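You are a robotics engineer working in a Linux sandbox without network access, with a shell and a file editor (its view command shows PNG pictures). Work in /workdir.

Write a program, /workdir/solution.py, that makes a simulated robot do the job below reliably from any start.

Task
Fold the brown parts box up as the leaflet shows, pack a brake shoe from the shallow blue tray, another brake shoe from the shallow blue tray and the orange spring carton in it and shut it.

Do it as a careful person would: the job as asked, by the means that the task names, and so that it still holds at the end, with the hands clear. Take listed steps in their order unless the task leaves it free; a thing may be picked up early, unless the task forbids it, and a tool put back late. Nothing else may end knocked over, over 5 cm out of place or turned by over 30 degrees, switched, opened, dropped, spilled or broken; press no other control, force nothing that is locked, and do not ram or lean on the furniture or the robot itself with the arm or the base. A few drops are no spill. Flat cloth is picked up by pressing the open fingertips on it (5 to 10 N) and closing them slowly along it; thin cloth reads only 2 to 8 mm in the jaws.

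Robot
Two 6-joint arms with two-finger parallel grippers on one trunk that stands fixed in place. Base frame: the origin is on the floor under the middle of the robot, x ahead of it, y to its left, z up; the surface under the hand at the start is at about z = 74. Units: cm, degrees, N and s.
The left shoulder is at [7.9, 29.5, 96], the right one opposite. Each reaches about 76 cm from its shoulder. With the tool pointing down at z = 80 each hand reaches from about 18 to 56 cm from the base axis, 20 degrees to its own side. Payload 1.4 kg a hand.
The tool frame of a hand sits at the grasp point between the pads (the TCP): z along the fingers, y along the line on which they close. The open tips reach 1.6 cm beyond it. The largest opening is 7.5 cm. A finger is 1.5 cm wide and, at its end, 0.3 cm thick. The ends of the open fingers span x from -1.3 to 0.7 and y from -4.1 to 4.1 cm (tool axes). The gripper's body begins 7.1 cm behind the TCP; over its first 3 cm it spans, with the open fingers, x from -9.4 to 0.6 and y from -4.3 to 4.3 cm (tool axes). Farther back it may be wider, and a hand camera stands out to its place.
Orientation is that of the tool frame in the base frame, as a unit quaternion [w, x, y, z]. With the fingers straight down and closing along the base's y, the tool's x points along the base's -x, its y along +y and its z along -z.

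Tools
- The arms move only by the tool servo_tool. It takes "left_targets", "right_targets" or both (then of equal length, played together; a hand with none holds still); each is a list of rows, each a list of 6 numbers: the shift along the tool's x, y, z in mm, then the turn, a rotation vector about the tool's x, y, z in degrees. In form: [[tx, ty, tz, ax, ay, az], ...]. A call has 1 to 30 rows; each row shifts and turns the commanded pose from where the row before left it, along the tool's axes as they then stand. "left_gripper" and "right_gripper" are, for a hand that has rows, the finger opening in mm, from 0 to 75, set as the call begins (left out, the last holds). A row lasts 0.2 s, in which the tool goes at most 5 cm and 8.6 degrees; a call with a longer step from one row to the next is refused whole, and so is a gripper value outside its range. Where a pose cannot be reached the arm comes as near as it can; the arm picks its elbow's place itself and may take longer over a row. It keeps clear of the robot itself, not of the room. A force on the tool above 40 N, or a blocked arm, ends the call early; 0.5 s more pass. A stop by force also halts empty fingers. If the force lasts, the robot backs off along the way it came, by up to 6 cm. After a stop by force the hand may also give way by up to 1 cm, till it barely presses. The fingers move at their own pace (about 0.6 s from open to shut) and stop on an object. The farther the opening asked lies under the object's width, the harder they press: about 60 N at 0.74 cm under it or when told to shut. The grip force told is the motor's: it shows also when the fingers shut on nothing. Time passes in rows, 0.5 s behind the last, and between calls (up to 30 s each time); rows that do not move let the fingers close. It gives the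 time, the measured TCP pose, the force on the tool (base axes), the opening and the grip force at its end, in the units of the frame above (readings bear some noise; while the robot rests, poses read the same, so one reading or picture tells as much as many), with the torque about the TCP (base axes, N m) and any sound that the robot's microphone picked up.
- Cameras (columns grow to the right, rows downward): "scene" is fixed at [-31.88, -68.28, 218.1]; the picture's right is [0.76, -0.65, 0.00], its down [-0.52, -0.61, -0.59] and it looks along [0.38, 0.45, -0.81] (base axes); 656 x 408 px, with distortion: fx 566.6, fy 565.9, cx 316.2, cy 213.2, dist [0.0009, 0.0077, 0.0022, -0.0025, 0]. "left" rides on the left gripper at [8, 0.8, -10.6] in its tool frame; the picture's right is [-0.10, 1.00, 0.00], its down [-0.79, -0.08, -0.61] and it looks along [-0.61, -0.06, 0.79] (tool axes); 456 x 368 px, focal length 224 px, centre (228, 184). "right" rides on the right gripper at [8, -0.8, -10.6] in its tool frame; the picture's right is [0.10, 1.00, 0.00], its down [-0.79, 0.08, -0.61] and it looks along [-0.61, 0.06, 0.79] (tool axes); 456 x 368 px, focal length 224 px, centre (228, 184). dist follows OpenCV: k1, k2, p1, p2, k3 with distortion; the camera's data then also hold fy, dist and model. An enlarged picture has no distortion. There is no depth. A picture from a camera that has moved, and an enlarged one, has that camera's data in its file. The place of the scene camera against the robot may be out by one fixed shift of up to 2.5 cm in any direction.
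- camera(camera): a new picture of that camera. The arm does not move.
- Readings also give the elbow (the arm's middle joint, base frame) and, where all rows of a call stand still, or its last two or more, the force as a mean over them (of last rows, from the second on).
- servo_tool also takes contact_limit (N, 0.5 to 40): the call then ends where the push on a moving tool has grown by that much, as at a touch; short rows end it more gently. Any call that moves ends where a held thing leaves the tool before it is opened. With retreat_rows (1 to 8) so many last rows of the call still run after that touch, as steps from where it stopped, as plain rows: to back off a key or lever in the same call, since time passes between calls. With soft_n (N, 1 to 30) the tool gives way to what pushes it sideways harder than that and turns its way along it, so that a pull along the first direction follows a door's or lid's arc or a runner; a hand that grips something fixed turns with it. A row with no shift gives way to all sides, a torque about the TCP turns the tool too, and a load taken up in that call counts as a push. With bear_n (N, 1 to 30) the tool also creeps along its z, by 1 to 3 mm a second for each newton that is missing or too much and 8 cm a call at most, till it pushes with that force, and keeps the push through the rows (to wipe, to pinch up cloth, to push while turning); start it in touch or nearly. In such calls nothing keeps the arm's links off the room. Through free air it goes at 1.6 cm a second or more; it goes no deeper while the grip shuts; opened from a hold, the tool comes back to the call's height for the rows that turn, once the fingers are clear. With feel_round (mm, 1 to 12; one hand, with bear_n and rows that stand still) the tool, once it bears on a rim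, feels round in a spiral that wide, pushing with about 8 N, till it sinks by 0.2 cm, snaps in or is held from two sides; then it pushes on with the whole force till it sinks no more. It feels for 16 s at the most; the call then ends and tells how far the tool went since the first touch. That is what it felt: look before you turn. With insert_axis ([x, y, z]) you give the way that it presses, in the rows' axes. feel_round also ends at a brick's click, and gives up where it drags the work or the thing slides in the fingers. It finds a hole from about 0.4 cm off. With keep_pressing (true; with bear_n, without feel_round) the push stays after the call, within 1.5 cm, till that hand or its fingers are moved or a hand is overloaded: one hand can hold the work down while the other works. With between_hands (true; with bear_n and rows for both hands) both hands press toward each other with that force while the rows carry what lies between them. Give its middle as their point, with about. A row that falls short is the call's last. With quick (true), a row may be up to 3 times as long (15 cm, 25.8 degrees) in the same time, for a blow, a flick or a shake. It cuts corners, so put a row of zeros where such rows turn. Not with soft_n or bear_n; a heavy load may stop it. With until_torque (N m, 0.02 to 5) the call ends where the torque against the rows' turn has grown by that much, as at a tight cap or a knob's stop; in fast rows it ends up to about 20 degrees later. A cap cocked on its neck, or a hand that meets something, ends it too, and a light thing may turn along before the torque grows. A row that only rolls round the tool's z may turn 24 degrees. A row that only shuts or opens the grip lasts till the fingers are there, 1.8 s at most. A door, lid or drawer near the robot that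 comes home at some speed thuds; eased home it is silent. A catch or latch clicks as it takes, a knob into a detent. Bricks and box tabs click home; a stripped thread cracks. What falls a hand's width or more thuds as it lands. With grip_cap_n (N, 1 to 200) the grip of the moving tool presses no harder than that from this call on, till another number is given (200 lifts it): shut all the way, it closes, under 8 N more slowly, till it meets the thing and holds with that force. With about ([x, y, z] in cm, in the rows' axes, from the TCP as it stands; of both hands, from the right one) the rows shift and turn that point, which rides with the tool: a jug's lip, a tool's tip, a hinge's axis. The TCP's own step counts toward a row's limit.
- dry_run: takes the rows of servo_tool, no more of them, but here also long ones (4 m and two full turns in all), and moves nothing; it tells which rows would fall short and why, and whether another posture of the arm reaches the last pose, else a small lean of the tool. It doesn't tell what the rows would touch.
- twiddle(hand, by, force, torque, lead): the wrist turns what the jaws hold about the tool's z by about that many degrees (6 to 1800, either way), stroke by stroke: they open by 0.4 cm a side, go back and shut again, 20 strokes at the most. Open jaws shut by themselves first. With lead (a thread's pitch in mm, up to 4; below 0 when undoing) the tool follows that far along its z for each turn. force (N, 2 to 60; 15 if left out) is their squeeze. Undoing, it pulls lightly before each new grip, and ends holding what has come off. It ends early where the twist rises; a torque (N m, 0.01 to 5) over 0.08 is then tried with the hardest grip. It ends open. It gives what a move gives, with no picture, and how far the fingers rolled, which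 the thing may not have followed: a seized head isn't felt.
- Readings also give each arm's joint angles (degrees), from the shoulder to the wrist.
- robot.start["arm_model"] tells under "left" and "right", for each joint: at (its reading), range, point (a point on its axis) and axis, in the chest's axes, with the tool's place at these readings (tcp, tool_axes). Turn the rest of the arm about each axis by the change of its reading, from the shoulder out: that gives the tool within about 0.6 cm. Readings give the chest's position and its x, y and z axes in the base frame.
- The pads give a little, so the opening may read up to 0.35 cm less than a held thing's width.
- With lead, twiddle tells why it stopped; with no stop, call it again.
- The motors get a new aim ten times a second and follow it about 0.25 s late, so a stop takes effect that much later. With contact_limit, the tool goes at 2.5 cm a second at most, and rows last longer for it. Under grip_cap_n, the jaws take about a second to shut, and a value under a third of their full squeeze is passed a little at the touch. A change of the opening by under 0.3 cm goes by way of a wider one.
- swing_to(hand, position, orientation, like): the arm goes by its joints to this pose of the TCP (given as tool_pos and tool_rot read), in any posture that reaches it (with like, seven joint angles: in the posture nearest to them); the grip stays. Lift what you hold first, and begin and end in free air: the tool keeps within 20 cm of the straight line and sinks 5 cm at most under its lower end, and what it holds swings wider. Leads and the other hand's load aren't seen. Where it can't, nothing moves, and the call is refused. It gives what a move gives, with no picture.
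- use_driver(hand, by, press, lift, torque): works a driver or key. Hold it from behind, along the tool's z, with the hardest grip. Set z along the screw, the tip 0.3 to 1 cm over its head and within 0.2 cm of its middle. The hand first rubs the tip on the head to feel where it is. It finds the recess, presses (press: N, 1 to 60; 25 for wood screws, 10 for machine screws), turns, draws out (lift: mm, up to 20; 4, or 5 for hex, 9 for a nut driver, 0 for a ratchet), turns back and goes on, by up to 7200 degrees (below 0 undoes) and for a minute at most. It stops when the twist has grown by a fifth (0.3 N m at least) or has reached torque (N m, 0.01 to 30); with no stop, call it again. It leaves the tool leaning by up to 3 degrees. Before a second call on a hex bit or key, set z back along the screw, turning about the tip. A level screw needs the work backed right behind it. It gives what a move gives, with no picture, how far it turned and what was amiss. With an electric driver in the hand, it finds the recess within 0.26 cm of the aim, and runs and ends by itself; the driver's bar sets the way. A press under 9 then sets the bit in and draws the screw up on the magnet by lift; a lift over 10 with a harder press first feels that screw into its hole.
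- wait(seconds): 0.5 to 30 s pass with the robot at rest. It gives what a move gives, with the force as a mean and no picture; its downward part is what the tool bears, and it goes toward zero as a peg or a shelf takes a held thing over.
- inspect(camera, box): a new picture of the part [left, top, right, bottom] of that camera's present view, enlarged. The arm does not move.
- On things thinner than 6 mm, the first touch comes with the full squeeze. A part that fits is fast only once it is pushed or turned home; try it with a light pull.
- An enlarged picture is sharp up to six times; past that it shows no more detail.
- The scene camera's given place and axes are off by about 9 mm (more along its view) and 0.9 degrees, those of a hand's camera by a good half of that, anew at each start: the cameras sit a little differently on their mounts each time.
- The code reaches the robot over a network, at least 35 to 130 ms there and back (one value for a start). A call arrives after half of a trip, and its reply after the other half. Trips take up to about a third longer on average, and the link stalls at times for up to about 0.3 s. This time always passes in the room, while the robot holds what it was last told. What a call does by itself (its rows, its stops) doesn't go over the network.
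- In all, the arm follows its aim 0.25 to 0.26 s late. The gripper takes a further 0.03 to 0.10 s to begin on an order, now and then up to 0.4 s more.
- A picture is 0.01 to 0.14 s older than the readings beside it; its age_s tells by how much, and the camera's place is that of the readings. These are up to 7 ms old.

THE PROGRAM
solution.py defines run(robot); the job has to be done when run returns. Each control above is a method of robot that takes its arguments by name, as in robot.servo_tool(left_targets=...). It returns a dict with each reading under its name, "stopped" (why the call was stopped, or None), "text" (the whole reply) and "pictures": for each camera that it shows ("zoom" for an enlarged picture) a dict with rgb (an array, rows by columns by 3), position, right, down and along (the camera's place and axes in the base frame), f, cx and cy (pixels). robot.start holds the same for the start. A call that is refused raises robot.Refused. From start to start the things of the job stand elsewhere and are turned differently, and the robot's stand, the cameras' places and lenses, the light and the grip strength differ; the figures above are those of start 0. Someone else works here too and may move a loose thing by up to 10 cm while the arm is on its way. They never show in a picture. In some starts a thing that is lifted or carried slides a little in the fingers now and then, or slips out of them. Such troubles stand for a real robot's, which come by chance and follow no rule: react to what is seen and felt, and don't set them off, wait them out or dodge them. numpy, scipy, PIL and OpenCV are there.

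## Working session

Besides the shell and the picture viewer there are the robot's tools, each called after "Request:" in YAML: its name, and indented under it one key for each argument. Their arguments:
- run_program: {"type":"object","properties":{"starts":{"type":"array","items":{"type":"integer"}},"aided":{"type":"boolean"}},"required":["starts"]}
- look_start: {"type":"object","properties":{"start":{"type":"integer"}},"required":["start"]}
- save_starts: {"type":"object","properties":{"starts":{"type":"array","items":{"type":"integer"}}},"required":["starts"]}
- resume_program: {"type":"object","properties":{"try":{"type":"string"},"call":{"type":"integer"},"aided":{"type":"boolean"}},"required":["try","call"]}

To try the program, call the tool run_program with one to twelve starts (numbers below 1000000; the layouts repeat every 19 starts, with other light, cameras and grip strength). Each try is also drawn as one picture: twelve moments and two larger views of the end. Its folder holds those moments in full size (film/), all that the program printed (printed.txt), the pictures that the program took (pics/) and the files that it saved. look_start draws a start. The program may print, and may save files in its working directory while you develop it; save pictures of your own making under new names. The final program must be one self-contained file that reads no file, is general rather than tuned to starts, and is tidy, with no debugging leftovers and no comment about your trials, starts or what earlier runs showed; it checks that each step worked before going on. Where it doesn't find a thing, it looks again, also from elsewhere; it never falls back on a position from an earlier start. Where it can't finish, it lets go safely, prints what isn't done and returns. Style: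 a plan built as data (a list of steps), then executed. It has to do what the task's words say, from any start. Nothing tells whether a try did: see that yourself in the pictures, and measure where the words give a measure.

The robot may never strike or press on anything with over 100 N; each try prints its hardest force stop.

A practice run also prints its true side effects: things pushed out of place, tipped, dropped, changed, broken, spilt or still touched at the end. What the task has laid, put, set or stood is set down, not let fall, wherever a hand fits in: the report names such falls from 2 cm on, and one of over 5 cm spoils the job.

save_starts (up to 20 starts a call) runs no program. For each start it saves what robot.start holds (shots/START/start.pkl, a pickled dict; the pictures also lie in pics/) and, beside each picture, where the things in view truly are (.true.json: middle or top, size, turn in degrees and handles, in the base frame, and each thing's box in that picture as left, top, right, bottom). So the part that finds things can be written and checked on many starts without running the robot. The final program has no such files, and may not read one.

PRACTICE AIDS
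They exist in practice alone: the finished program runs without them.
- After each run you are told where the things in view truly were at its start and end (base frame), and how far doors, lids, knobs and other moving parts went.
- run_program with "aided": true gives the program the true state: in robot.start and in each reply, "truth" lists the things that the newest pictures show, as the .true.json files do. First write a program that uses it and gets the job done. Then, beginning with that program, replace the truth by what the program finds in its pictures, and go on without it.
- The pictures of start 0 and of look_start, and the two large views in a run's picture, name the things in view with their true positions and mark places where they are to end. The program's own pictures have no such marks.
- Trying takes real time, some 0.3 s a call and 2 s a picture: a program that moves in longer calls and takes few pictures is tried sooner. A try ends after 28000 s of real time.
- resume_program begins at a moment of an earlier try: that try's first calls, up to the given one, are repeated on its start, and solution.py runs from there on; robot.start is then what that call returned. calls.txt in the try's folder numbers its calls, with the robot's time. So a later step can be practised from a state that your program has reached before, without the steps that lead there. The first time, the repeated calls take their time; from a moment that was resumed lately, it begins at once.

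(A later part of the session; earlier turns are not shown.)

```bash
cd /workdir && cat s/f_two.py s/p_plan.py
```

```text
# ---------------------------------------------------------------- folding with both hands

class Ear(Step):
    """One hand holds the blank down; the other grips an ear from above and turns it in."""
    at, peak, tilt = (37, 23, 0), 148, 0

    def done(self):
        return self.box[self.panel] >= 73

    def aim(self, angle, height, down=0, side=86):
        u, v = np.sign(PANELS[self.panel].crease)
        standing = rot(Y, u * (90 - side))
        along, up = standing @ (-u * sin(angle), v * cos(angle), 0), standing @ UP
        point = np.array([u * 9.65, v * 8.83, CARD / 2]) + up * height + along * self.radius
        return self.box.aim(point, along * sin(self.tilt) - up * cos(self.tilt), along * u, force=-down * UP)

    def hold(self):
        if self.hand == 'left' and not self.right.pinning:
            self.left.travel(self.box.aim((0, 5, 12), -UP, -X), grip=7.5)
            self.bench.look(self.left)
            self.bench.hold(self.right, (-7.3, -14.2), (0.3, 0.78, -1), 7)
        if self.hand == 'right':
            self.bench.lift_off(self.right, 4 * UP)
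            self.right.travel(self.box.aim((-5, -28, 12), -UP, -X), grip=7.5)
            self.bench.look()
            self.bench.hold(self.left, (0, 3.5), (0, -sin(35), -cos(35)), 12, grip=7.5)

    def act(self):
        self.hold()
        arm, aim = getattr(self.bench, self.hand), self.aim
        for _ in range(4):
            self.tilt = 0
            start = angle = self.box[self.panel]
            while start < 60 and arm.room(aim(start, 2.5), aim(start, 5)) < 5:
                start += 2
            whole = start - angle < 15
            top = self.peak if whole else 2 * start + 22
            rooms = {}
            for self.tilt in range(-12, 17, 2):
                rooms[self.tilt] = arm.room(*[aim(turn, height) for turn in np.linspace(start, top, 3) for height in (2, 7.5)])
            self.tilt = max(rooms, key=lambda tilt: min(rooms[tilt], 5) - abs(tilt) / 20)
            grasp = aim(angle, 2.5, side=self.box[PANELS[self.panel].parent])._replace(axes=aim(start, 2.5).axes)
            arm.travel(grasp, height=7.5, grip=3.5 + (start - angle) / 20)
            if not whole:
                arm.move(grip=0, cap=20, rest=4)
            arm.move(grip=0, rest=1)
            end = max(start, top * (0.58 if whole else 0.5))
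            self.box.expect(self.panel, end, max(10, (end - angle) / 2))
            self.box.doubt(POSE, 1.5)
            self.box.doubt(['yaw'], 5)
            arm.move(*[aim(turn, 2.5, 2) for turn in np.linspace(start, top, 12)], rest=1)
            self.wait(8 if whole else 0.5)
            arm.move(*[aim(turn, 2.5) for turn in np.linspace(top, end, 6)[1:]])
            arm.move(aim(end, 2.8), aim(end, 7.5), grip=2, pace=1.5)
            arm.move(aim(end, 11), grip=7.5, rest=1)
            self.bench.look(arm)
            if self.done() or self.misplaced():
                return


class FrontWall(Step):
    """Rolls the front wall over the ears and presses its tabs into the slots."""
    at = (37, 23, 0)
    PINCH = -3 * X
    LOCKED = {'front wall': 89.5, 'wall top': 84, 'inner wall': 96.5,
              'left side': 89.5, 'right side': 89.5, 'left front ear': 89.5, 'right front ear': 89.5}

    def done(self):
        return self.box['front wall'] > 84 and self.box['wall top'] + self.box['inner wall'] > 160

    def bend(self):
        return self.box['wall top'] + self.box['inner wall']

    def aim(self, wall, bend, tilt, push=0, finger=0):
        """A fingertip on the outside of the inner wall, which is folded by `bend` against the front wall."""
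        def along(angle):
            return np.array([0, -cos(angle), sin(angle)])

        inward = along(wall + bend + 90)
        point = (0, -9.15, CARD / 2) + 5.11 * along(wall) + 0.67 * along(wall + min(12, bend / 2)) + 3.6 * along(wall + bend)
        point, at = (point + self.PINCH, (0.4, finger, 1.6)) if finger else (point, TIP)
        return self.box.aim(point - inward * CARD / 2, (0.42 * bool(finger), sin(tilt), -cos(tilt)), -X, at, inward * push)

    def act(self):
        self.bench.lift_off(self.left, 2 * UP)
        self.bench.hover(self.right, lambda: self.box.aim((0, -22, 9), (0, sin(20), -cos(20)), -X - Y), grip=7.5)
        self.bench.hold(self.left, (0, 3.5), (0, -sin(30), -cos(30)), 16, grip=7.5)
        if self.box['front wall'] < 25:
            self.lift()
        else:
            self.right.travel(self.aim(self.box['front wall'] - 25, self.bend(), 50), height=11, grip=0)
        self.roll_over()
        self.pinch()
        self.seat()
        if self.done():
            self.box.lock(self.LOCKED)

    def lift(self):
        """Slides the shut fingers under the inner wall and raises the front wall with it."""
        arm, bend = self.right, self.bend()
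        low = [self.box.aim((0, v, w), (0, sin(48), -cos(48)), -X) for v, w in ((-22, 1.5), (-21, 0.55), (-18.5, 0.55))]
        arm.travel(low[0], grip=0)
        arm.move(*low[1:], pace=0.8)
        self.box.expect('front wall', 44, 20)
        self.box.doubt(['inner wall', 'left front ear', 'right front ear'], 6)
        arm.move(*[self.aim(wall, bend + 5 + wall / 5, 50, 3 + (wall > 30)) for wall in (5, *range(15, 91, 15))], pace=1.1)
        arm.move(self.aim(70, bend + 12, 50, 2), self.aim(45, bend, 50), self.aim(25, bend, 50), pace=1.5)

    def roll_over(self):
        """Pushes the inner wall over and down with the leading one of the open fingers."""
        arm, wall, bend = self.right, self.box['front wall'], self.bend() + 2
        aim = functools.partial(self.aim, finger=2.35)
        arm.move(aim(wall - 14, bend, 40))
        arm.move(grip=4.5)
        self.box.expect('inner wall', 60, 20)
        arm.move(aim(wall, bend, 40), aim((wall + 92) / 2, bend + 10, 35, 2.5), aim(92, min(bend + 20, 90), 30, 4),
                 aim(92, np.clip(bend + 20, 65, 90), 25, 7), pace=1)
        arm.move(aim(92, 90, 20, 9), pace=1)
        arm.move(aim(92, 120, 12).pushing(-10 * UP), pace=1)

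    def pinch(self):
        """Squeezes the two walls together, first at their top and then low down."""
        def astride(inward, height, down=0):
            return self.box.aim(self.PINCH + (0, inward - 9.15, height), (0.65, 0, -1), -X, (0.4, 0, 1.6), -down * UP)

        arm = self.right
        arm.move(grip=0, rest=2)
        arm.move(astride(0.3, self.box.local(arm.present().point)[2]), pace=1)
        arm.move(grip=2.6)
        arm.move(astride(1.1, 1.3, 6), pace=1)
        arm.move(astride(0.3, 1.3), pace=1)
        for name, angle in (('front wall', 52), ('wall top', 35), ('inner wall', 70)):
            self.box.expect(name, angle, 15)
        arm.move(grip=0, rest=2)
        self.wait(5)

    def seat(self):
        """The left hand presses on the wall's top while the right one works the tabs over the slots."""
        def on_top(height, push=0):
            return self.box.aim((6, -8.55, height), (0, -0.25, -1), Y - X, force=-push * UP)

        left, right = self.left, self.right
        self.bench.lift_off(left, UP)
        left.move(grip=0)
        left.move(left.aim.shifted(self.box.way((2, 0, 2))), on_top(8).shifted(self.box.way((-3, 12, 0))), on_top(7))
        left.move(on_top(6.2), pace=0.5)
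        left.move(on_top(5.7, 3), pace=0.12)
        right.heard = ''
        self.box.doubt(self.LOCKED, 15)
        for push, opening in ((18, 2.0), (26, 2.0), (26, 3.6), (26, 3.6), (29, 3.6), (29, 3.6)):
            left.move(on_top(5.5, push), pace=0.5, rest=2)
            right.move(grip=opening, rest=1)
            if 'click' in right.heard:
                for name, angle in self.LOCKED.items():
                    self.box.expect(name, angle, 3)
                break
            right.move(grip=0, cap=20, rest=2)
        right.move(grip=3.6)
        self.bench.lift_off(left, 3 * UP)
        right.move(right.aim.shifted(UP * 7))
        right.move(right.aim.shifted(self.box.way((0, -12, 3))))
        left.travel(self.box.aim((0, 8, 14), -UP, -X), grip=7.5)
        self.bench.watch()
        self.bench.look()


def on_lid(wall, lid, along, flap=0, beyond=0):
    """A point on the outside of the lid, or `beyond` its end on the flap, and the way into the card there."""
    def way(angle):
        return np.array([0, cos(angle), sin(angle)])

    inward = way(wall + lid + flap + 90)
    point = (0, 9.15, CARD / 2) + 5.11 * way(wall) + along * way(wall + lid) + beyond * way(wall + lid + flap)
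    return point - inward * CARD / 2, inward


def behind_lid(box, wall, lid, along, tilt, push=0):
    point, inward = on_lid(wall, lid, along)
    return box.aim(point + X, (1.3 * sin(tilt) ** 2, -0.9 * sin(tilt), -cos(tilt)), (-1, 0, -0.4), (0.55, 0, 1.6), inward * push)


def go_behind_lid(arm, box):
    """Takes the shut hand over the raised lid and down behind it."""
    top = on_lid(box['back wall'], box['lid'], 24)[0]
    goal = behind_lid(box, box['back wall'], box['lid'] - 8, 15, 64)
    beyond = goal.shifted(box.way((0, top[1] + 2 - box.local(goal.point)[1], 2)))
    arm.move(box.aim(top + 5 * Y, (0.5, -0.3, -1), -X), beyond, goal, grip=0)


class RaiseLid(Crack):
    """Lifts the lid and back wall by the flap while the right hand holds the box, and breaks in the lid's crease."""

    def done(self):
        return self.box['back wall'] > 38

    def act(self):
        if self.box['back wall'] < 12:
            self.lift()
        else:
            self.hold()
        left, aim = self.left, functools.partial(behind_lid, self.box)
        go_behind_lid(left, self.box)
        left.move(aim(self.box['back wall'], 0, 15, 64), aim(70, 0, 15, 64, 1), aim(90, 0, 15, 64, 1.5), pace=1.5)
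        self.box.expect('back wall', 46, 8)
        self.box.expect('lid', 5, 6)
        left.move(aim(90, 14, 15, 57, 2.5), pace=1.2)
        left.move(aim(90, 3, 15, 60), aim(70, 3, 15, 64), aim(40, 3, 15, 66), pace=2)
        self.bench.lift_off(self.right, self.box.way((2, -6, 11)))
        self.bench.watch()
        self.bench.look(self.right)

    def hold(self):
        self.bench.hold(self.right, (0, 1), (0.3, sin(34), -cos(34)), 10, -X)

    def lift(self):
        def flap(wall, push=0.0):
            tilt = max(0, wall - 38)
            point, inward = on_lid(wall, 0, 17.32, 90 + tilt - wall, self.held_at)
            return self.box.aim(point + inward * CARD / 2 + self.along, self.lean + (0, sin(tilt), -cos(tilt)), -X,
                                force=push * on_lid(wall, 0, 0)[1])

        self.lean = ZERO
        super().act()
        if self.box[self.panel] < 45:
            self.grip()
            self.release()
            self.hover()
        self.lean = 0.35 * X
        self.grip()
        self.carry(self.place)
        self.box.expect(self.panel, 90, 3)
        self.bench.look(self.right)
        self.box.expect(self.panel, 51, 6)
        self.hold()
        self.box.expect('back wall', 32, 15)
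        self.left.move(flap(10, 1.5), flap(20, 1.5), pace=1.2)
        self.left.move(*[flap(wall, 1.2) for wall in range(30, 91, 10)], pace=2)
        self.wait(4)
        self.left.move(*[flap(wall) for wall in range(80, 49, -10)], pace=2)
        self.left.move(grip=3)
        self.left.move(self.left.aim.shifted(UP * 5))


class Shut(Step):
    """The left hand pushes the lid over; the right one steers the flap inside the front wall and presses the lid home."""

    def done(self):
        return self.box['back wall'] > 82 and self.box['back wall'] + self.box['lid'] > 176

    def backstop(self, v, height, push=0.0):
        return self.box.aim((0, v, height), (0, -sin(35), -cos(35)), Y, force=-push * Y)

    def on_flap(self, lid, flap, beyond, force=ZERO):
        return self.box.aim(on_lid(90, lid, 17.32, flap, beyond)[0], (0.3, sin(45), -cos(45)), -X, (0.5, -1.7, 1.6), force)

    def on_top(self, lid, finger, push=0.0):
        return self.box.aim(on_lid(90, lid, 14.9)[0], (0.3, sin(24), -cos(24)), -X, (0.5, finger, 1.6), -push * UP)

    def act(self):
        self.lower()
        self.tuck()
        self.press()

    def lower(self):
        aim = functools.partial(behind_lid, self.box)
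        self.right.travel(*[self.box.aim((0, v, 3.5), (0.3, sin(55), -cos(55)), -X) for v in (-11, -9.5)], grip=0)
        self.left.move(aim(self.box['back wall'], self.box['lid'], 14, 62), aim(90, self.box['lid'], 10, 56, 1.5), pace=1.5)
        self.box.expect('back wall', 52, 8)
        self.box.expect('lid', 35, 15)
        self.left.move(*[aim(90, lid, 9 + lid / 20, 64 - lid / 2, 2.5) for lid in (30, 46, 58, 66)], pace=1)

    def tuck(self):
        def behind(arm):
            return self.box.way(Y) @ (arm.aim.point - arm.present(arm.aim).point)

        left, right, flap = self.left, self.right, self.box['lid flap']
        right.move(*[right.aim.shifted(self.box.way((0, -4, rise))) for rise in (1, 11)])
        right.move(self.on_flap(67, flap - 30, 3.2), self.on_flap(67, flap, 2.2), pace=1.5, grip=3.4)
        right.move(self.on_flap(68, flap + 4, 2.2, (0, 0.6, -1)))
        left.move(left.aim.shifted(3 * UP), self.backstop(11.5, 10), self.backstop(11.5, 3), grip=7)
        left.move(self.backstop(9.9, 3), pace=1)
        left.move(self.backstop(9.85, 3, 1.5))
        right.move(self.on_flap(69, 78, 2.2, (0, 1.5, -0.7)), pace=0.6)
        for push in np.arange(2.5, 8, 0.6):
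            left.move(self.backstop(9.85, 3, push - 0.7))
            right.move(self.on_flap(70, 102, 2.2, (0, push, -0.3 - 0.22 * push)), pace=0.6)
            if behind(right) - behind(left) < 0.2:
                break
        right.move(self.on_flap(76, 102, 2.6, (0, push, -2)), self.on_flap(81, 100, 2.7, (0, push, -3)), pace=0.5)
        left.move(self.backstop(9.85, 3, push / 2))
        right.move(right.aim.pushing(-3 * UP), pace=1)
        left.move(self.backstop(10.2, 3))

    def press(self):
        left, right = self.left, self.right
        right.move(self.on_top(81, 1.7, 3), pace=1)
        right.move(self.on_top(81, 2.7, 3), grip=5.4)
        right.move(self.on_top(90, 2.7, 4), pace=0.4)
        right.move(self.on_top(90, 2.7, 10))
        right.move(self.on_top(90, 2.7), self.on_top(80, 2.7), self.on_top(60, 2.7).shifted(4 * X))
        for name, angle in (('back wall', 88), ('lid', 93), ('lid flap', 86)):
            self.box.expect(name, angle, 6)
        left.move(self.backstop(12, 3), self.backstop(16, 16))
        self.bench.watch()
        self.wait(5)
        self.bench.look()


# ---------------------------------------------------------------- the plan

PLAN = [
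    ('find the box', FindBox, {}),
    ('calibrate the left arm', Calibrate, dict(hand='left', over=8, middle=6, camera=-X, turned=0)),
    ('draw the box clear of the robot', Fetch,
     dict(panel='right side', along=ZERO, camera=Y, place=(38.5, 22, 0))),
    ('fold up the left side', FoldUp,
     dict(panel='left side', along=ZERO, camera=Y, moment=0.85, slide=14, place=(38, 22, 0), leave=(36, 22, 0))),
    ('fold up the right side', FoldUp,
     dict(panel='right side', along=-4 * Y, camera=Y, moment=0.85, slide=2, place=(34, 20, 10), leave=(37, 23, 0))),
    ('calibrate the right arm', Calibrate, dict(hand='right', over=-13, middle=-11, camera=-Y, turned=45)),
    ('break in the inner wall', Crack, dict(panel='inner wall', along=ZERO, camera=-X, least=13)),
    ('turn in the right back ear', Ear, dict(panel='right back ear', hand='left', radius=4.6)),
    ('turn in the left back ear', Ear, dict(panel='left back ear', hand='left', radius=3.2)),
    ('turn in the right front ear', Ear, dict(panel='right front ear', hand='left', radius=4.6)),
    ('turn in the left front ear', Ear, dict(panel='left front ear', hand='right', radius=4.2)),
    ('roll the front wall over and lock its tabs', FrontWall, {}),
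    ('fold up the left wing', FoldUp,
     dict(panel='left lid wing', along=Y, camera=-Y, peak=156, moment=0.5, slide=14,
          at=(38.5, 20, 0), place=(38, 20, 0), leave=(35, 20, 0))),
    ('fold up the right wing', FoldUp,
     dict(panel='right lid wing', along=Y, camera=-Y, peak=156, moment=0.5, slide=2, place=(34, 20, -8), leave=(36, 19, 0))),
    ('break in the flap', Crack, dict(panel='lid flap', along=-3 * X, camera=-X, at=(36, 19, 0))),
    ('raise the back wall and lid', RaiseLid, dict(panel='lid flap', along=ZERO, camera=-X, place=(33.8, 14, -3))),
    ('pack a brake shoe', Pack, dict(part=Shoe())),
    ('pack another brake shoe', Pack, dict(part=Shoe())),
    ('pack the spring carton', Pack, dict(part=Carton())),
    ('shut the lid', Shut, {}),
]
ATTEMPTS = 4


def carry_out(bench, what, step):
    troubled = False
    for _ in range(ATTEMPTS):
        try:
            if troubled:
                bench.survey()
            troubled = False
            if not step.done():
                step.prepare()
                step.act()
            if step.done():
                return True
        except (Trouble, bench.robot.Refused) as trouble:
            print(f'{what}: {trouble}')
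            bench.let_go()
            bench.box.doubts = np.minimum(2.5 * bench.box.doubts, 40)
            troubled = bench.found_x is not None
    return False


def run(robot):
    bench = Bench(robot)
    for index, (what, kind, settings) in enumerate(PLAN):
        if not carry_out(bench, what, kind(bench, **settings)):
            bench.let_go()
            print('Not done: ' + '; '.join(step[0] for step in PLAN[index:]))
            return
    print('The box is folded, packed and shut.')
```

```bash
cd /workdir && cat s/g_pack.py s/b_arm.py
```

```text
# ---------------------------------------------------------------- packing

class Part:
    """A kind of thing to pack. Its pose is x, y and yaw of where it is gripped; the jaws close along its own y."""
    CELL, FLOOR, HEIGHT = 0.2, 0.4, 2.0

    def __init__(self):
        points = np.argwhere(self.drawn(self.outline))[:, ::-1] - 45
        points = points[~(points % 2).any(axis=1)] * self.CELL
        self.body = np.vstack([self.outline, points])
        self.jaws = np.array([(x, side * (self.width / 2 + 0.5)) for x in (-1.3, 0, 1.3) for side in (1, -1)])

    @staticmethod
    def placed(points, pose):
        return points @ rot(UP, pose[2])[:2, :2].T + pose[:2]

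    def drawn(self, outline):
        return cv2.fillPoly(np.zeros((91, 91), np.float32), [np.int32((outline / self.CELL + 45) * 16)], 1, shift=4)

    def likeness(self, marks, yaw, foot):
        """How well each third of the part stands out from what is around it, if its foot shows `foot` from its top."""
        layers = [self.drawn(self.placed(self.outline, (*foot * share, yaw))) for share in np.linspace(0, 1, 5)]
        whole = np.max(layers, axis=0)
        inside, around = whole if self.marked_sides else layers[0], cv2.dilate(whole, np.ones((9, 9))) - whole
        thirds = np.digitize((np.indices(whole.shape).T - 45) @ (cos(yaw), sin(yaw)) * self.CELL, (-2.2, 2.2))
        stencils = [inside * third / inside[third].sum() - around * third / around[third].sum()
                    for third in (thirds == index for index in range(3))]
        scores = [cv2.matchTemplate(marks, stencil, cv2.TM_CCORR) for stencil in stencils]
        return (np.mean(scores, axis=0) + np.min(scores, axis=0)) / 2

    def locate(self, view, middle, radius, taken):
        """The pose of the best match within `radius` of `middle` and off the points `taken`, or None."""
        pose, yaws = np.array([*middle[:2], 0.0]), np.arange(0, 360, 12)
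        for _ in range(3):
            steps = np.arange(-radius - 9, radius + 9.1, self.CELL)
            grid = np.stack(np.meshgrid(pose[0] + steps, pose[1] + steps, TABLE + self.FLOOR + self.HEIGHT), -1)[:, :, 0]
            *colours, free = [sample(picture, view.project(grid)) for picture in (*view.colours, view.free)]
            marks = np.float32(self.marks(np.maximum(colours, 1), free > 0.99))
            for point in taken:
                cv2.circle(marks, np.int32((point - grid[0, 0, :2]) / self.CELL).tolist(), 2, 0, -1)
            foot = (view.position[:2] - pose[:2]) * self.HEIGHT / (view.position[2] - TABLE)
            score, (column, row), yaw = max(cv2.minMaxLoc(self.likeness(marks, yaw, foot))[1::2] + (yaw,) for yaw in yaws)
            pose = np.array([*grid[row + 45, column + 45, :2], yaw])
            radius, yaws = 2, yaw + np.arange(-12, 13, 2)
        return pose if score > self.least else None


class Shoe(Part):
    """A half ring of light metal, gripped across the middle of its arc."""
    name, width, squeeze, gap, least, marked_sides = 'brake shoe', 1.9, 40, 0.8, 0.6, False
    outline = np.array([(4.7 * cos(angle), 4.8 * sin(angle) - 4.0) for angle in range(0, 181, 6)]
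                       + [(3.1 * cos(angle), 3.1 * sin(angle) - 4.0) for angle in range(180, -1, -6)])

    @staticmethod
    def marks(colours, free):
        light, tint = np.log(colours.min(axis=0)), np.abs(np.log(colours[0] / colours[2]))
        around = cv2.morphologyEx(np.where(free, light, 9), cv2.MORPH_OPEN, np.ones((13, 13)))
        return np.clip((light - around - 0.1) / 0.25, 0, 1) * np.clip((0.45 - tint) / 0.15, 0, 1) * free


class Carton(Part):
    """An orange block with a white band."""
    name, width, squeeze, gap, least, marked_sides = 'spring carton', 4.0, 20, 1.4, 0.45, True
    outline = np.array([(3.75, 2), (-3.75, 2), (-3.75, -2), (3.75, -2)])

    @staticmethod
    def marks(colours, free):
        red, green, blue = colours
        hue = (green - blue) / np.maximum(red - blue, 1)
        orange = np.clip((0.19 - np.abs(hue - 0.29)) / 0.05, 0, 1) * np.clip((0.92 - blue / red) / 0.06, 0, 1) * free
        brightest = cv2.dilate(cv2.erode(orange * red, np.ones((3, 3))), np.ones((21, 21)))
        return np.maximum(orange, (colours.min(axis=0) > 0.72 * brightest) & (brightest > 90) & free)


class Pack(Step):
    """The right hand finds a part, picks it up and sets it down in a free place in the box."""
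    LOOKOUTS = [(30, -17), (41, -17), (30, -3), (41, -5), (32, -31)]
    PITCHES = range(0, 33, 4)
    ROOM = np.array([(-8.3, -6.3), (8.3, 7.5)])  # the floor that the lid's wings and flap leave free

    def act(self):
        pose = None
        for _ in range(8):
            guess = self.find() if pose is None else pose
            self.right.travel(self.plan(guess)[0].shifted(6 * UP), grip=7.5)
            pose = self.part.locate(View(self.right), guess, 3, self.taken())
            if pose is None or np.linalg.norm((pose - guess)[:2]) > 1.5:
                continue
            pick, pitch, slot = self.plan(pose)
            if self.pick_up(pick, pose) and self.bring(pick, pitch, slot) and self.check(pitch, slot):
                self.finished = True
                return
            pose = None

    def packed(self):
        return np.vstack([np.zeros((0, 2)), *self.bench.packed])

    def taken(self):
        return self.part.placed(self.packed(), self.box.values)

    def find(self):
        places = [Aim(np.array([x, y, TABLE + 19]), axes_from(-UP - 0.2 * X, -X)) for x, y in self.LOOKOUTS]
        for aim in places + [self.box.aim((0, -7, 15), 0.3 * Y - UP, -Y)]:
            self.right.travel(aim, grip=7.5)
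            pose = self.part.locate(View(self.right), aim.point - 4 * aim.axes[:, 0], 22, self.taken())
            if pose is not None:
                return pose
        raise Trouble(f'no {self.part.name} is to be seen')

    def aim(self, pose, height, pitch, sway=0):
        """The jaws astride a part, with the hand leaning by `pitch` along it and by `sway` across it."""
        axes = rot(UP, pose[2]) @ rot(X, sway) @ axes_from((-sin(pitch), 0, -cos(pitch)), X)
        lowest = 0.75 * sin(pitch) + (self.part.width / 2 + 0.5) * abs(sin(sway))
        return Aim(np.array([*pose[:2], TABLE + height + lowest]) + axes[:, 2] * (0.6, 0.6, 0), axes)

    def over(self, slot, height, pitch):
        return self.aim((*self.box.place((*slot[:2], 0))[:2], slot[2] + self.box['yaw']), height, pitch)

    def free_slot(self, yaw):
        """The place in the box that keeps a gap to what is packed and leaves the most room for the rest."""
        part, packed = self.part, self.packed()

        def merit(slot):
            body = part.placed(part.body, slot)
            if np.any(body < self.ROOM[0]) or np.any(body > self.ROOM[1]) or abs(slot[0]) + part.width / 2 > 7.2:
                return -np.inf
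            gap = tree.query(np.vstack([body, part.placed(part.jaws, slot)]))[0].min()
            return 50 * min(gap, part.gap) + (body[:, 0].mean() - slot[0]) * slot[0] - 0.25 * slot[1]

        tree = spatial.KDTree(packed)
        return max(itertools.product(np.arange(-6.2, 6.3, 0.2), np.arange(-2.5, 3.6, 0.5), [yaw]), key=merit)

    def plan(self, pose):
        """The grasp that brings the part to its slot most nearly level; gives it, the hand's pitch there and the slot."""
        choices = []
        for flip in (0, 180):
            slot = (*self.free_slot(flip - 90)[:2], -90)
            least = next((pitch for pitch in self.PITCHES if self.right.room(*[self.over(slot, up, pitch) for up in (0, 7.5)]) > 5), 36)
            choices += [(abs(sway) + max(least - pitch, 0) + pitch / 5, flip, pitch, sway, max(least, pitch), slot)
                        for sway in range(-28, 29, 4) for pitch in self.PITCHES]
        for _, flip, pitch, sway, last_pitch, slot in sorted(choices):
            pick = self.aim(pose + (0, 0, flip), self.part.FLOOR + 0.3, pitch, sway)
            if self.right.room(pick, pick.shifted(6 * UP)) > 3:
                self.droop = 4 * sin(last_pitch - pitch)
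                return pick, last_pitch, slot
        raise Trouble(f'the {self.part.name} lies out of reach')

    def holding(self):
        return abs(self.right.opening - self.part.width) < 0.9

    def pick_up(self, pick, pose):
        arm, part = self.right, self.part
        arm.travel(pick.shifted(3 * UP), height=0, grip=part.width + 2.8)
        arm.move(pick.shifted(0.8 * UP), pace=1)
        arm.move(pick, pace=0.25, rest=1)
        arm.move(grip=0, cap=part.squeeze, rest=3)
        if not self.holding():
            arm.move(grip=part.width + 2.8)
            arm.move(pick.shifted(6 * UP))
            return False
        solid = [(*point, TABLE + up) for point in part.placed(part.outline, pose) for up in (0, part.FLOOR + part.HEIGHT)]
        arm.load = [(solid - pick.about(ZERO)) @ pick.axes]
        return True

    def set_down(self, aim):
        arm = self.right
        arm.move(aim.shifted(1.2 * UP), pace=1.2)
        arm.move(aim.shifted(-0.2 * UP).pushing(-2 * UP), pace=0.2, rest=1)
        arm.load = []
        arm.move(grip=arm.opening + 0.9, rest=1)
        arm.move(aim.shifted(0.5 * UP), aim.shifted(2.5 * UP), pace=0.6)
        arm.move(aim.shifted(7 * UP))

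    def bring(self, pick, pitch, slot):
        """Carries the part low over the table, over the front wall and down into the box; False if it slips out."""
        arm = self.right
        try:
            if np.abs(self.box.local(pick.point)[:2]).max() > 18:
                arm.travel(self.over((slot[0], -17, -90), 4, pitch), height=4)
            arm.travel(self.over((slot[0], -13, -90), 7.5, pitch), height=7.5)
            self.bench.look(arm)
            arm.move(self.over(slot, 7.5, pitch))
            self.set_down(self.over(slot, CARD + 0.3 + self.droop, pitch))
        except Trouble:
            if not self.holding():
                return False
            if arm.load:
                arm.travel(pick.shifted(2 * UP), height=7.5)
                self.set_down(pick)
            raise
        finally:
            arm.load = []
        return True

    def check(self, pitch, slot):
        """Whether the part is seen to lie where it is not in the lid's way."""
        self.right.move(self.over((slot[0], slot[1] - 4, -90), 9, pitch), grip=7.5, rest=1)
        self.bench.look(self.right)
        pose = self.part.locate(View(self.right), self.box.place((*slot[:2], 0)), 3, self.taken())
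        if pose is None:
            return False
        body = self.part.placed(self.part.body, (*self.box.local(np.array([*pose[:2], TABLE]))[:2], pose[2] - self.box['yaw']))
        if np.any(body < self.ROOM[0] - 0.6) or np.any(body > self.ROOM[1] + 0.6):
            return False
        self.bench.packed.append(body)
        return True

# ---------------------------------------------------------------- arms

class Aim(NamedTuple):
    """The tool's point `at` is to be at `point`, turned as `axes`, and to bear on the work with `force` and `twist`."""
    point: np.ndarray
    axes: np.ndarray
    at: np.ndarray = TIP
    force: np.ndarray = ZERO
    twist: np.ndarray = ZERO

    def about(self, at):
        return self.point + self.axes @ (at - self.at)

    def shifted(self, by):
        return Aim(self.point + by, self.axes, self.at)

    def pushing(self, force):
        return self._replace(force=np.asarray(force, float))


FREE = Aim(ZERO, np.eye(3))


class Arm:
    """One arm: its errors against the readings, and moves that allow for them and for its soft joints."""

    def __init__(self, robot, name):
        self.robot, self.name = robot, name
        self.side = 1 if name == 'left' else -1
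        self.errors = np.zeros(15)  # joint zeros, base shift, camera shift, camera turn
        self.lag = np.zeros(6)
        self.load = []  # the solids that the hand carries, in the tool's frame
        self.in_step, self.pinning = True, False
        self.heard, self.balance = '', None
        self.take(robot.start)
        self.command = self.read
        self.aim = self.present()

    def take(self, reply):
        w, x, y, z = reply[self.name + '_tool_rot']
        self.read = np.array(reply[self.name + '_tool_pos'], float), Rotation.from_quat([x, y, z, w]).as_matrix()
        self.opening = reply[self.name + '_opening']
        self.heard += reply.get('heard') or ''

    def unread(self, q, aim=FREE):
        """How far the joints bend under their load without it showing in the readings."""
        chain = Chain(self.side, q)
        load = chain.weight() - chain.torques(aim)
        return load * FLEX + np.tanh(load / 0.1) * PLAY

    def pose_at(self, q, errors):
        chain, base = Chain(self.side, q + errors[:6]), arm_base(self.side)
        return base + TRUNK_LEAN @ (chain.position - base) + TRUNK_SHIFT + errors[6:9], TRUNK_LEAN @ chain.axes

    def joints(self, aim=FREE):
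        q = joints_for(self.side, *self.read)[0]
        return q + self.unread(q, aim)

    def present(self, aim=FREE):
        """Where the point of `aim` truly is, under its load."""
        position, axes = self.pose_at(self.joints(aim), self.errors)
        return Aim(position + axes @ aim.at, axes, aim.at)

    def solve(self, aim):
        """The joint readings at which the tool truly is at `aim`, and their room to the limits."""
        base = arm_base(self.side)
        position = base + TRUNK_LEAN.T @ (aim.about(ZERO) - base - TRUNK_SHIFT - self.errors[6:9])
        q, slack = joints_for(self.side, position, TRUNK_LEAN.T @ aim.axes)
        q = q - self.errors[:6] - self.unread(q, aim)
        return q, min(*(q - JOINT_RANGE[:, 0]), *(JOINT_RANGE[:, 1] - q), 5 * slack)

    def motors(self, q, aim):
        """The arm as it has to be commanded, so that at the readings `q` it bears on the work as `aim` asks."""
        return Chain(self.side, q + self.lag + Chain(self.side, q).torques(aim) / STIFFNESS)

    def clearance(self, *aims, grip=0.3):
        return min(self.motors(self.solve(aim)[0], aim).clearance(grip) for aim in aims)

    def room(self, *aims, grip=0.3):
        """The least room at the aims, to the joints' limits (degrees) and to the robot's own body (4 for a cm)."""
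        return min(*(self.solve(aim)[1] for aim in aims), 4 * self.clearance(*aims, grip=grip))

    def path(self, aims, pace):
        """Aims for single rows, easing into the last."""
        last, rows = self.aim, []
        for aim in aims:
            start, turn = last.about(aim.at), rotvec(last.axes.T @ aim.axes)
            count = max(np.linalg.norm(aim.point - start) / pace, np.linalg.norm(turn) / min(7.5, 5 * pace),
                        np.linalg.norm(aim.force - last.force) / 4, 1)
            shares = list(np.arange(1, math.ceil(count) + 1) / math.ceil(count))
            if aim is aims[-1] and pace > 1:
                shares[-1:] = [1 - part * shares[0] for part in (0.4, 0.1, 0)]
            rows += [Aim(start + (aim.point - start) * s, last.axes @ from_rotvec(turn * s), aim.at,
                         last.force + (aim.force - last.force) * s, last.twist + (aim.twist - last.twist) * s)
                     for s in shares]
            last = aim
        return rows

    def move(self, *aims, via=(), pace=3.0, grip=None, cap=200, rest=0):
        """Goes roughly `via` some places, then through the aims, at `pace` cm a row; `cap` limits the grip's force."""
        aims = aims or (self.aim,)
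        if min(self.solve(aim)[1] for aim in aims) < -2:
            raise Trouble(f'the {self.name} hand cannot reach its place')
        before, poses = self.solve(self.aim)[0], []
        for aim in self.path((*via, *aims), pace) + [aims[-1]] * rest:
            for dodge in np.arange(0, 6, 0.3):
                q = np.clip(self.solve(aim._replace(point=aim.point + dodge * X))[0], *(JOINT_RANGE + (0.5, -0.5)).T)
                if self.motors(q, aim).clearance(max(self.opening, grip or 0)) > 0.4:
                    break
            self.lag = np.clip(self.lag + q - before, -FRICTION_LAG, FRICTION_LAG)
            chain = self.motors(q, aim)
            poses.append((chain.position, chain.axes))
            before = q
        self.aim = aims[-1]
        halt = self.play(poses, grip, cap)
        if halt:
            self.command = self.read
            self.loosen()
            self.recover()
            raise Trouble(f'the {self.name} arm was halted: {halt}')

    def travel(self, goal, *then, height=9.0, grip=None):
        """Rises till the tips are `height` over the table, crosses over by the joints and comes down at `goal`."""
        if not self.in_step:
            self.recover()
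        ends = [Aim(aim.about(TIP), aim.axes) for aim in (self.aim, goal)]
        ends = [aim.shifted(UP * max(0.0, TABLE + height - aim.point[2])) for aim in ends]
        first, last = (self.solve(aim)[0] for aim in ends)
        count, between = math.ceil(np.abs(last - first).max() / 15), []
        for share in np.arange(1, count) / max(count, 1):
            q = first + (last - first) * share
            position, axes = self.pose_at(q + self.unread(q), self.errors)
            tip = position + axes @ TIP
            tip[2] = ends[0].point[2] + (ends[1].point[2] - ends[0].point[2]) * share
            between.append(Aim(tip, axes))
        self.move(goal, *then, via=(ends[0], *between, ends[1]), grip=grip)

    def play(self, poses, grip=None, cap=200):
        """Sends commanded poses as rows; gives the reason if the robot did not play them all."""
        rows, goals = [], []
        for goal, (position, axes) in enumerate(poses):
            start, turned = self.command
            turn = rotvec(turned.T @ axes)
            count = math.ceil(max(np.linalg.norm(position - start) / 4.8, np.linalg.norm(turn) / 8.4, 1))
            for index in range(count):
                shift = (turned @ from_rotvec(turn * index / count)).T @ (position - start) * 10
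                rows.append([float(value) / count for value in (*shift, *turn)])
                goals.append(goal)
            self.command = position, axes
        options = {} if grip is None else {self.name + '_gripper': float(np.clip(grip * 10, 0, 75)), 'grip_cap_n': cap}
        for first in range(0, len(rows), 30):
            reply = self.robot.servo_tool(**{self.name + '_targets': rows[first:first + 30]}, **options)
            self.take(reply)
            self.other.take(reply)
            halt = reply['stopped'] or next((reply[key] for key in reply if 'out of reach' in key), None)
            if reply['stopped']:
                for arm in (self, self.other):
                    arm.command, arm.in_step = arm.read, False
            if halt and 'left the tool' in halt and not self.load:
                row = re.search(r'row (\d+)', halt)
                if self.other.aim.force.any():
                    self.other.move()
                return self.play(poses[goals[min(first + int(row.group(1)) - 1 if row else first, len(goals) - 1)]:],
                                 grip if options else None, cap)
            if halt:
                return halt
            options = {}
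        return None

    def resync(self):
        """Makes the commanded pose known again."""
        x, y, z, w = Rotation.from_matrix(self.read[1]).as_quat()
        try:
            reply = self.robot.swing_to(hand=self.name, position=self.read[0].tolist(), orientation=[w, x, y, z])
        except self.robot.Refused:
            return
        self.command, self.in_step = self.read, True
        self.take(reply)

    def loosen(self):
        """Lets go of any card between the fingers."""
        if not self.load and not self.pinning and self.opening < 6:
            self.play([self.command] * 2, grip=max(2.5, self.opening + 1))

    def recover(self):
        """After a halt the commanded pose is unknown: lifts the hand free and sets it anew."""
        if not self.in_step:
            self.command = self.read
        self.pinning = False
        goal = self.read[0][2] + 2
        for _ in range(4):
            position, axes = self.command
            if self.play([(position + UP * rise, axes) for rise in (1, 2, 3)]) or self.read[0][2] > goal:
                break
        self.command, self.in_step = self.read, False
        self.resync()
        self.aim = self.present()
```

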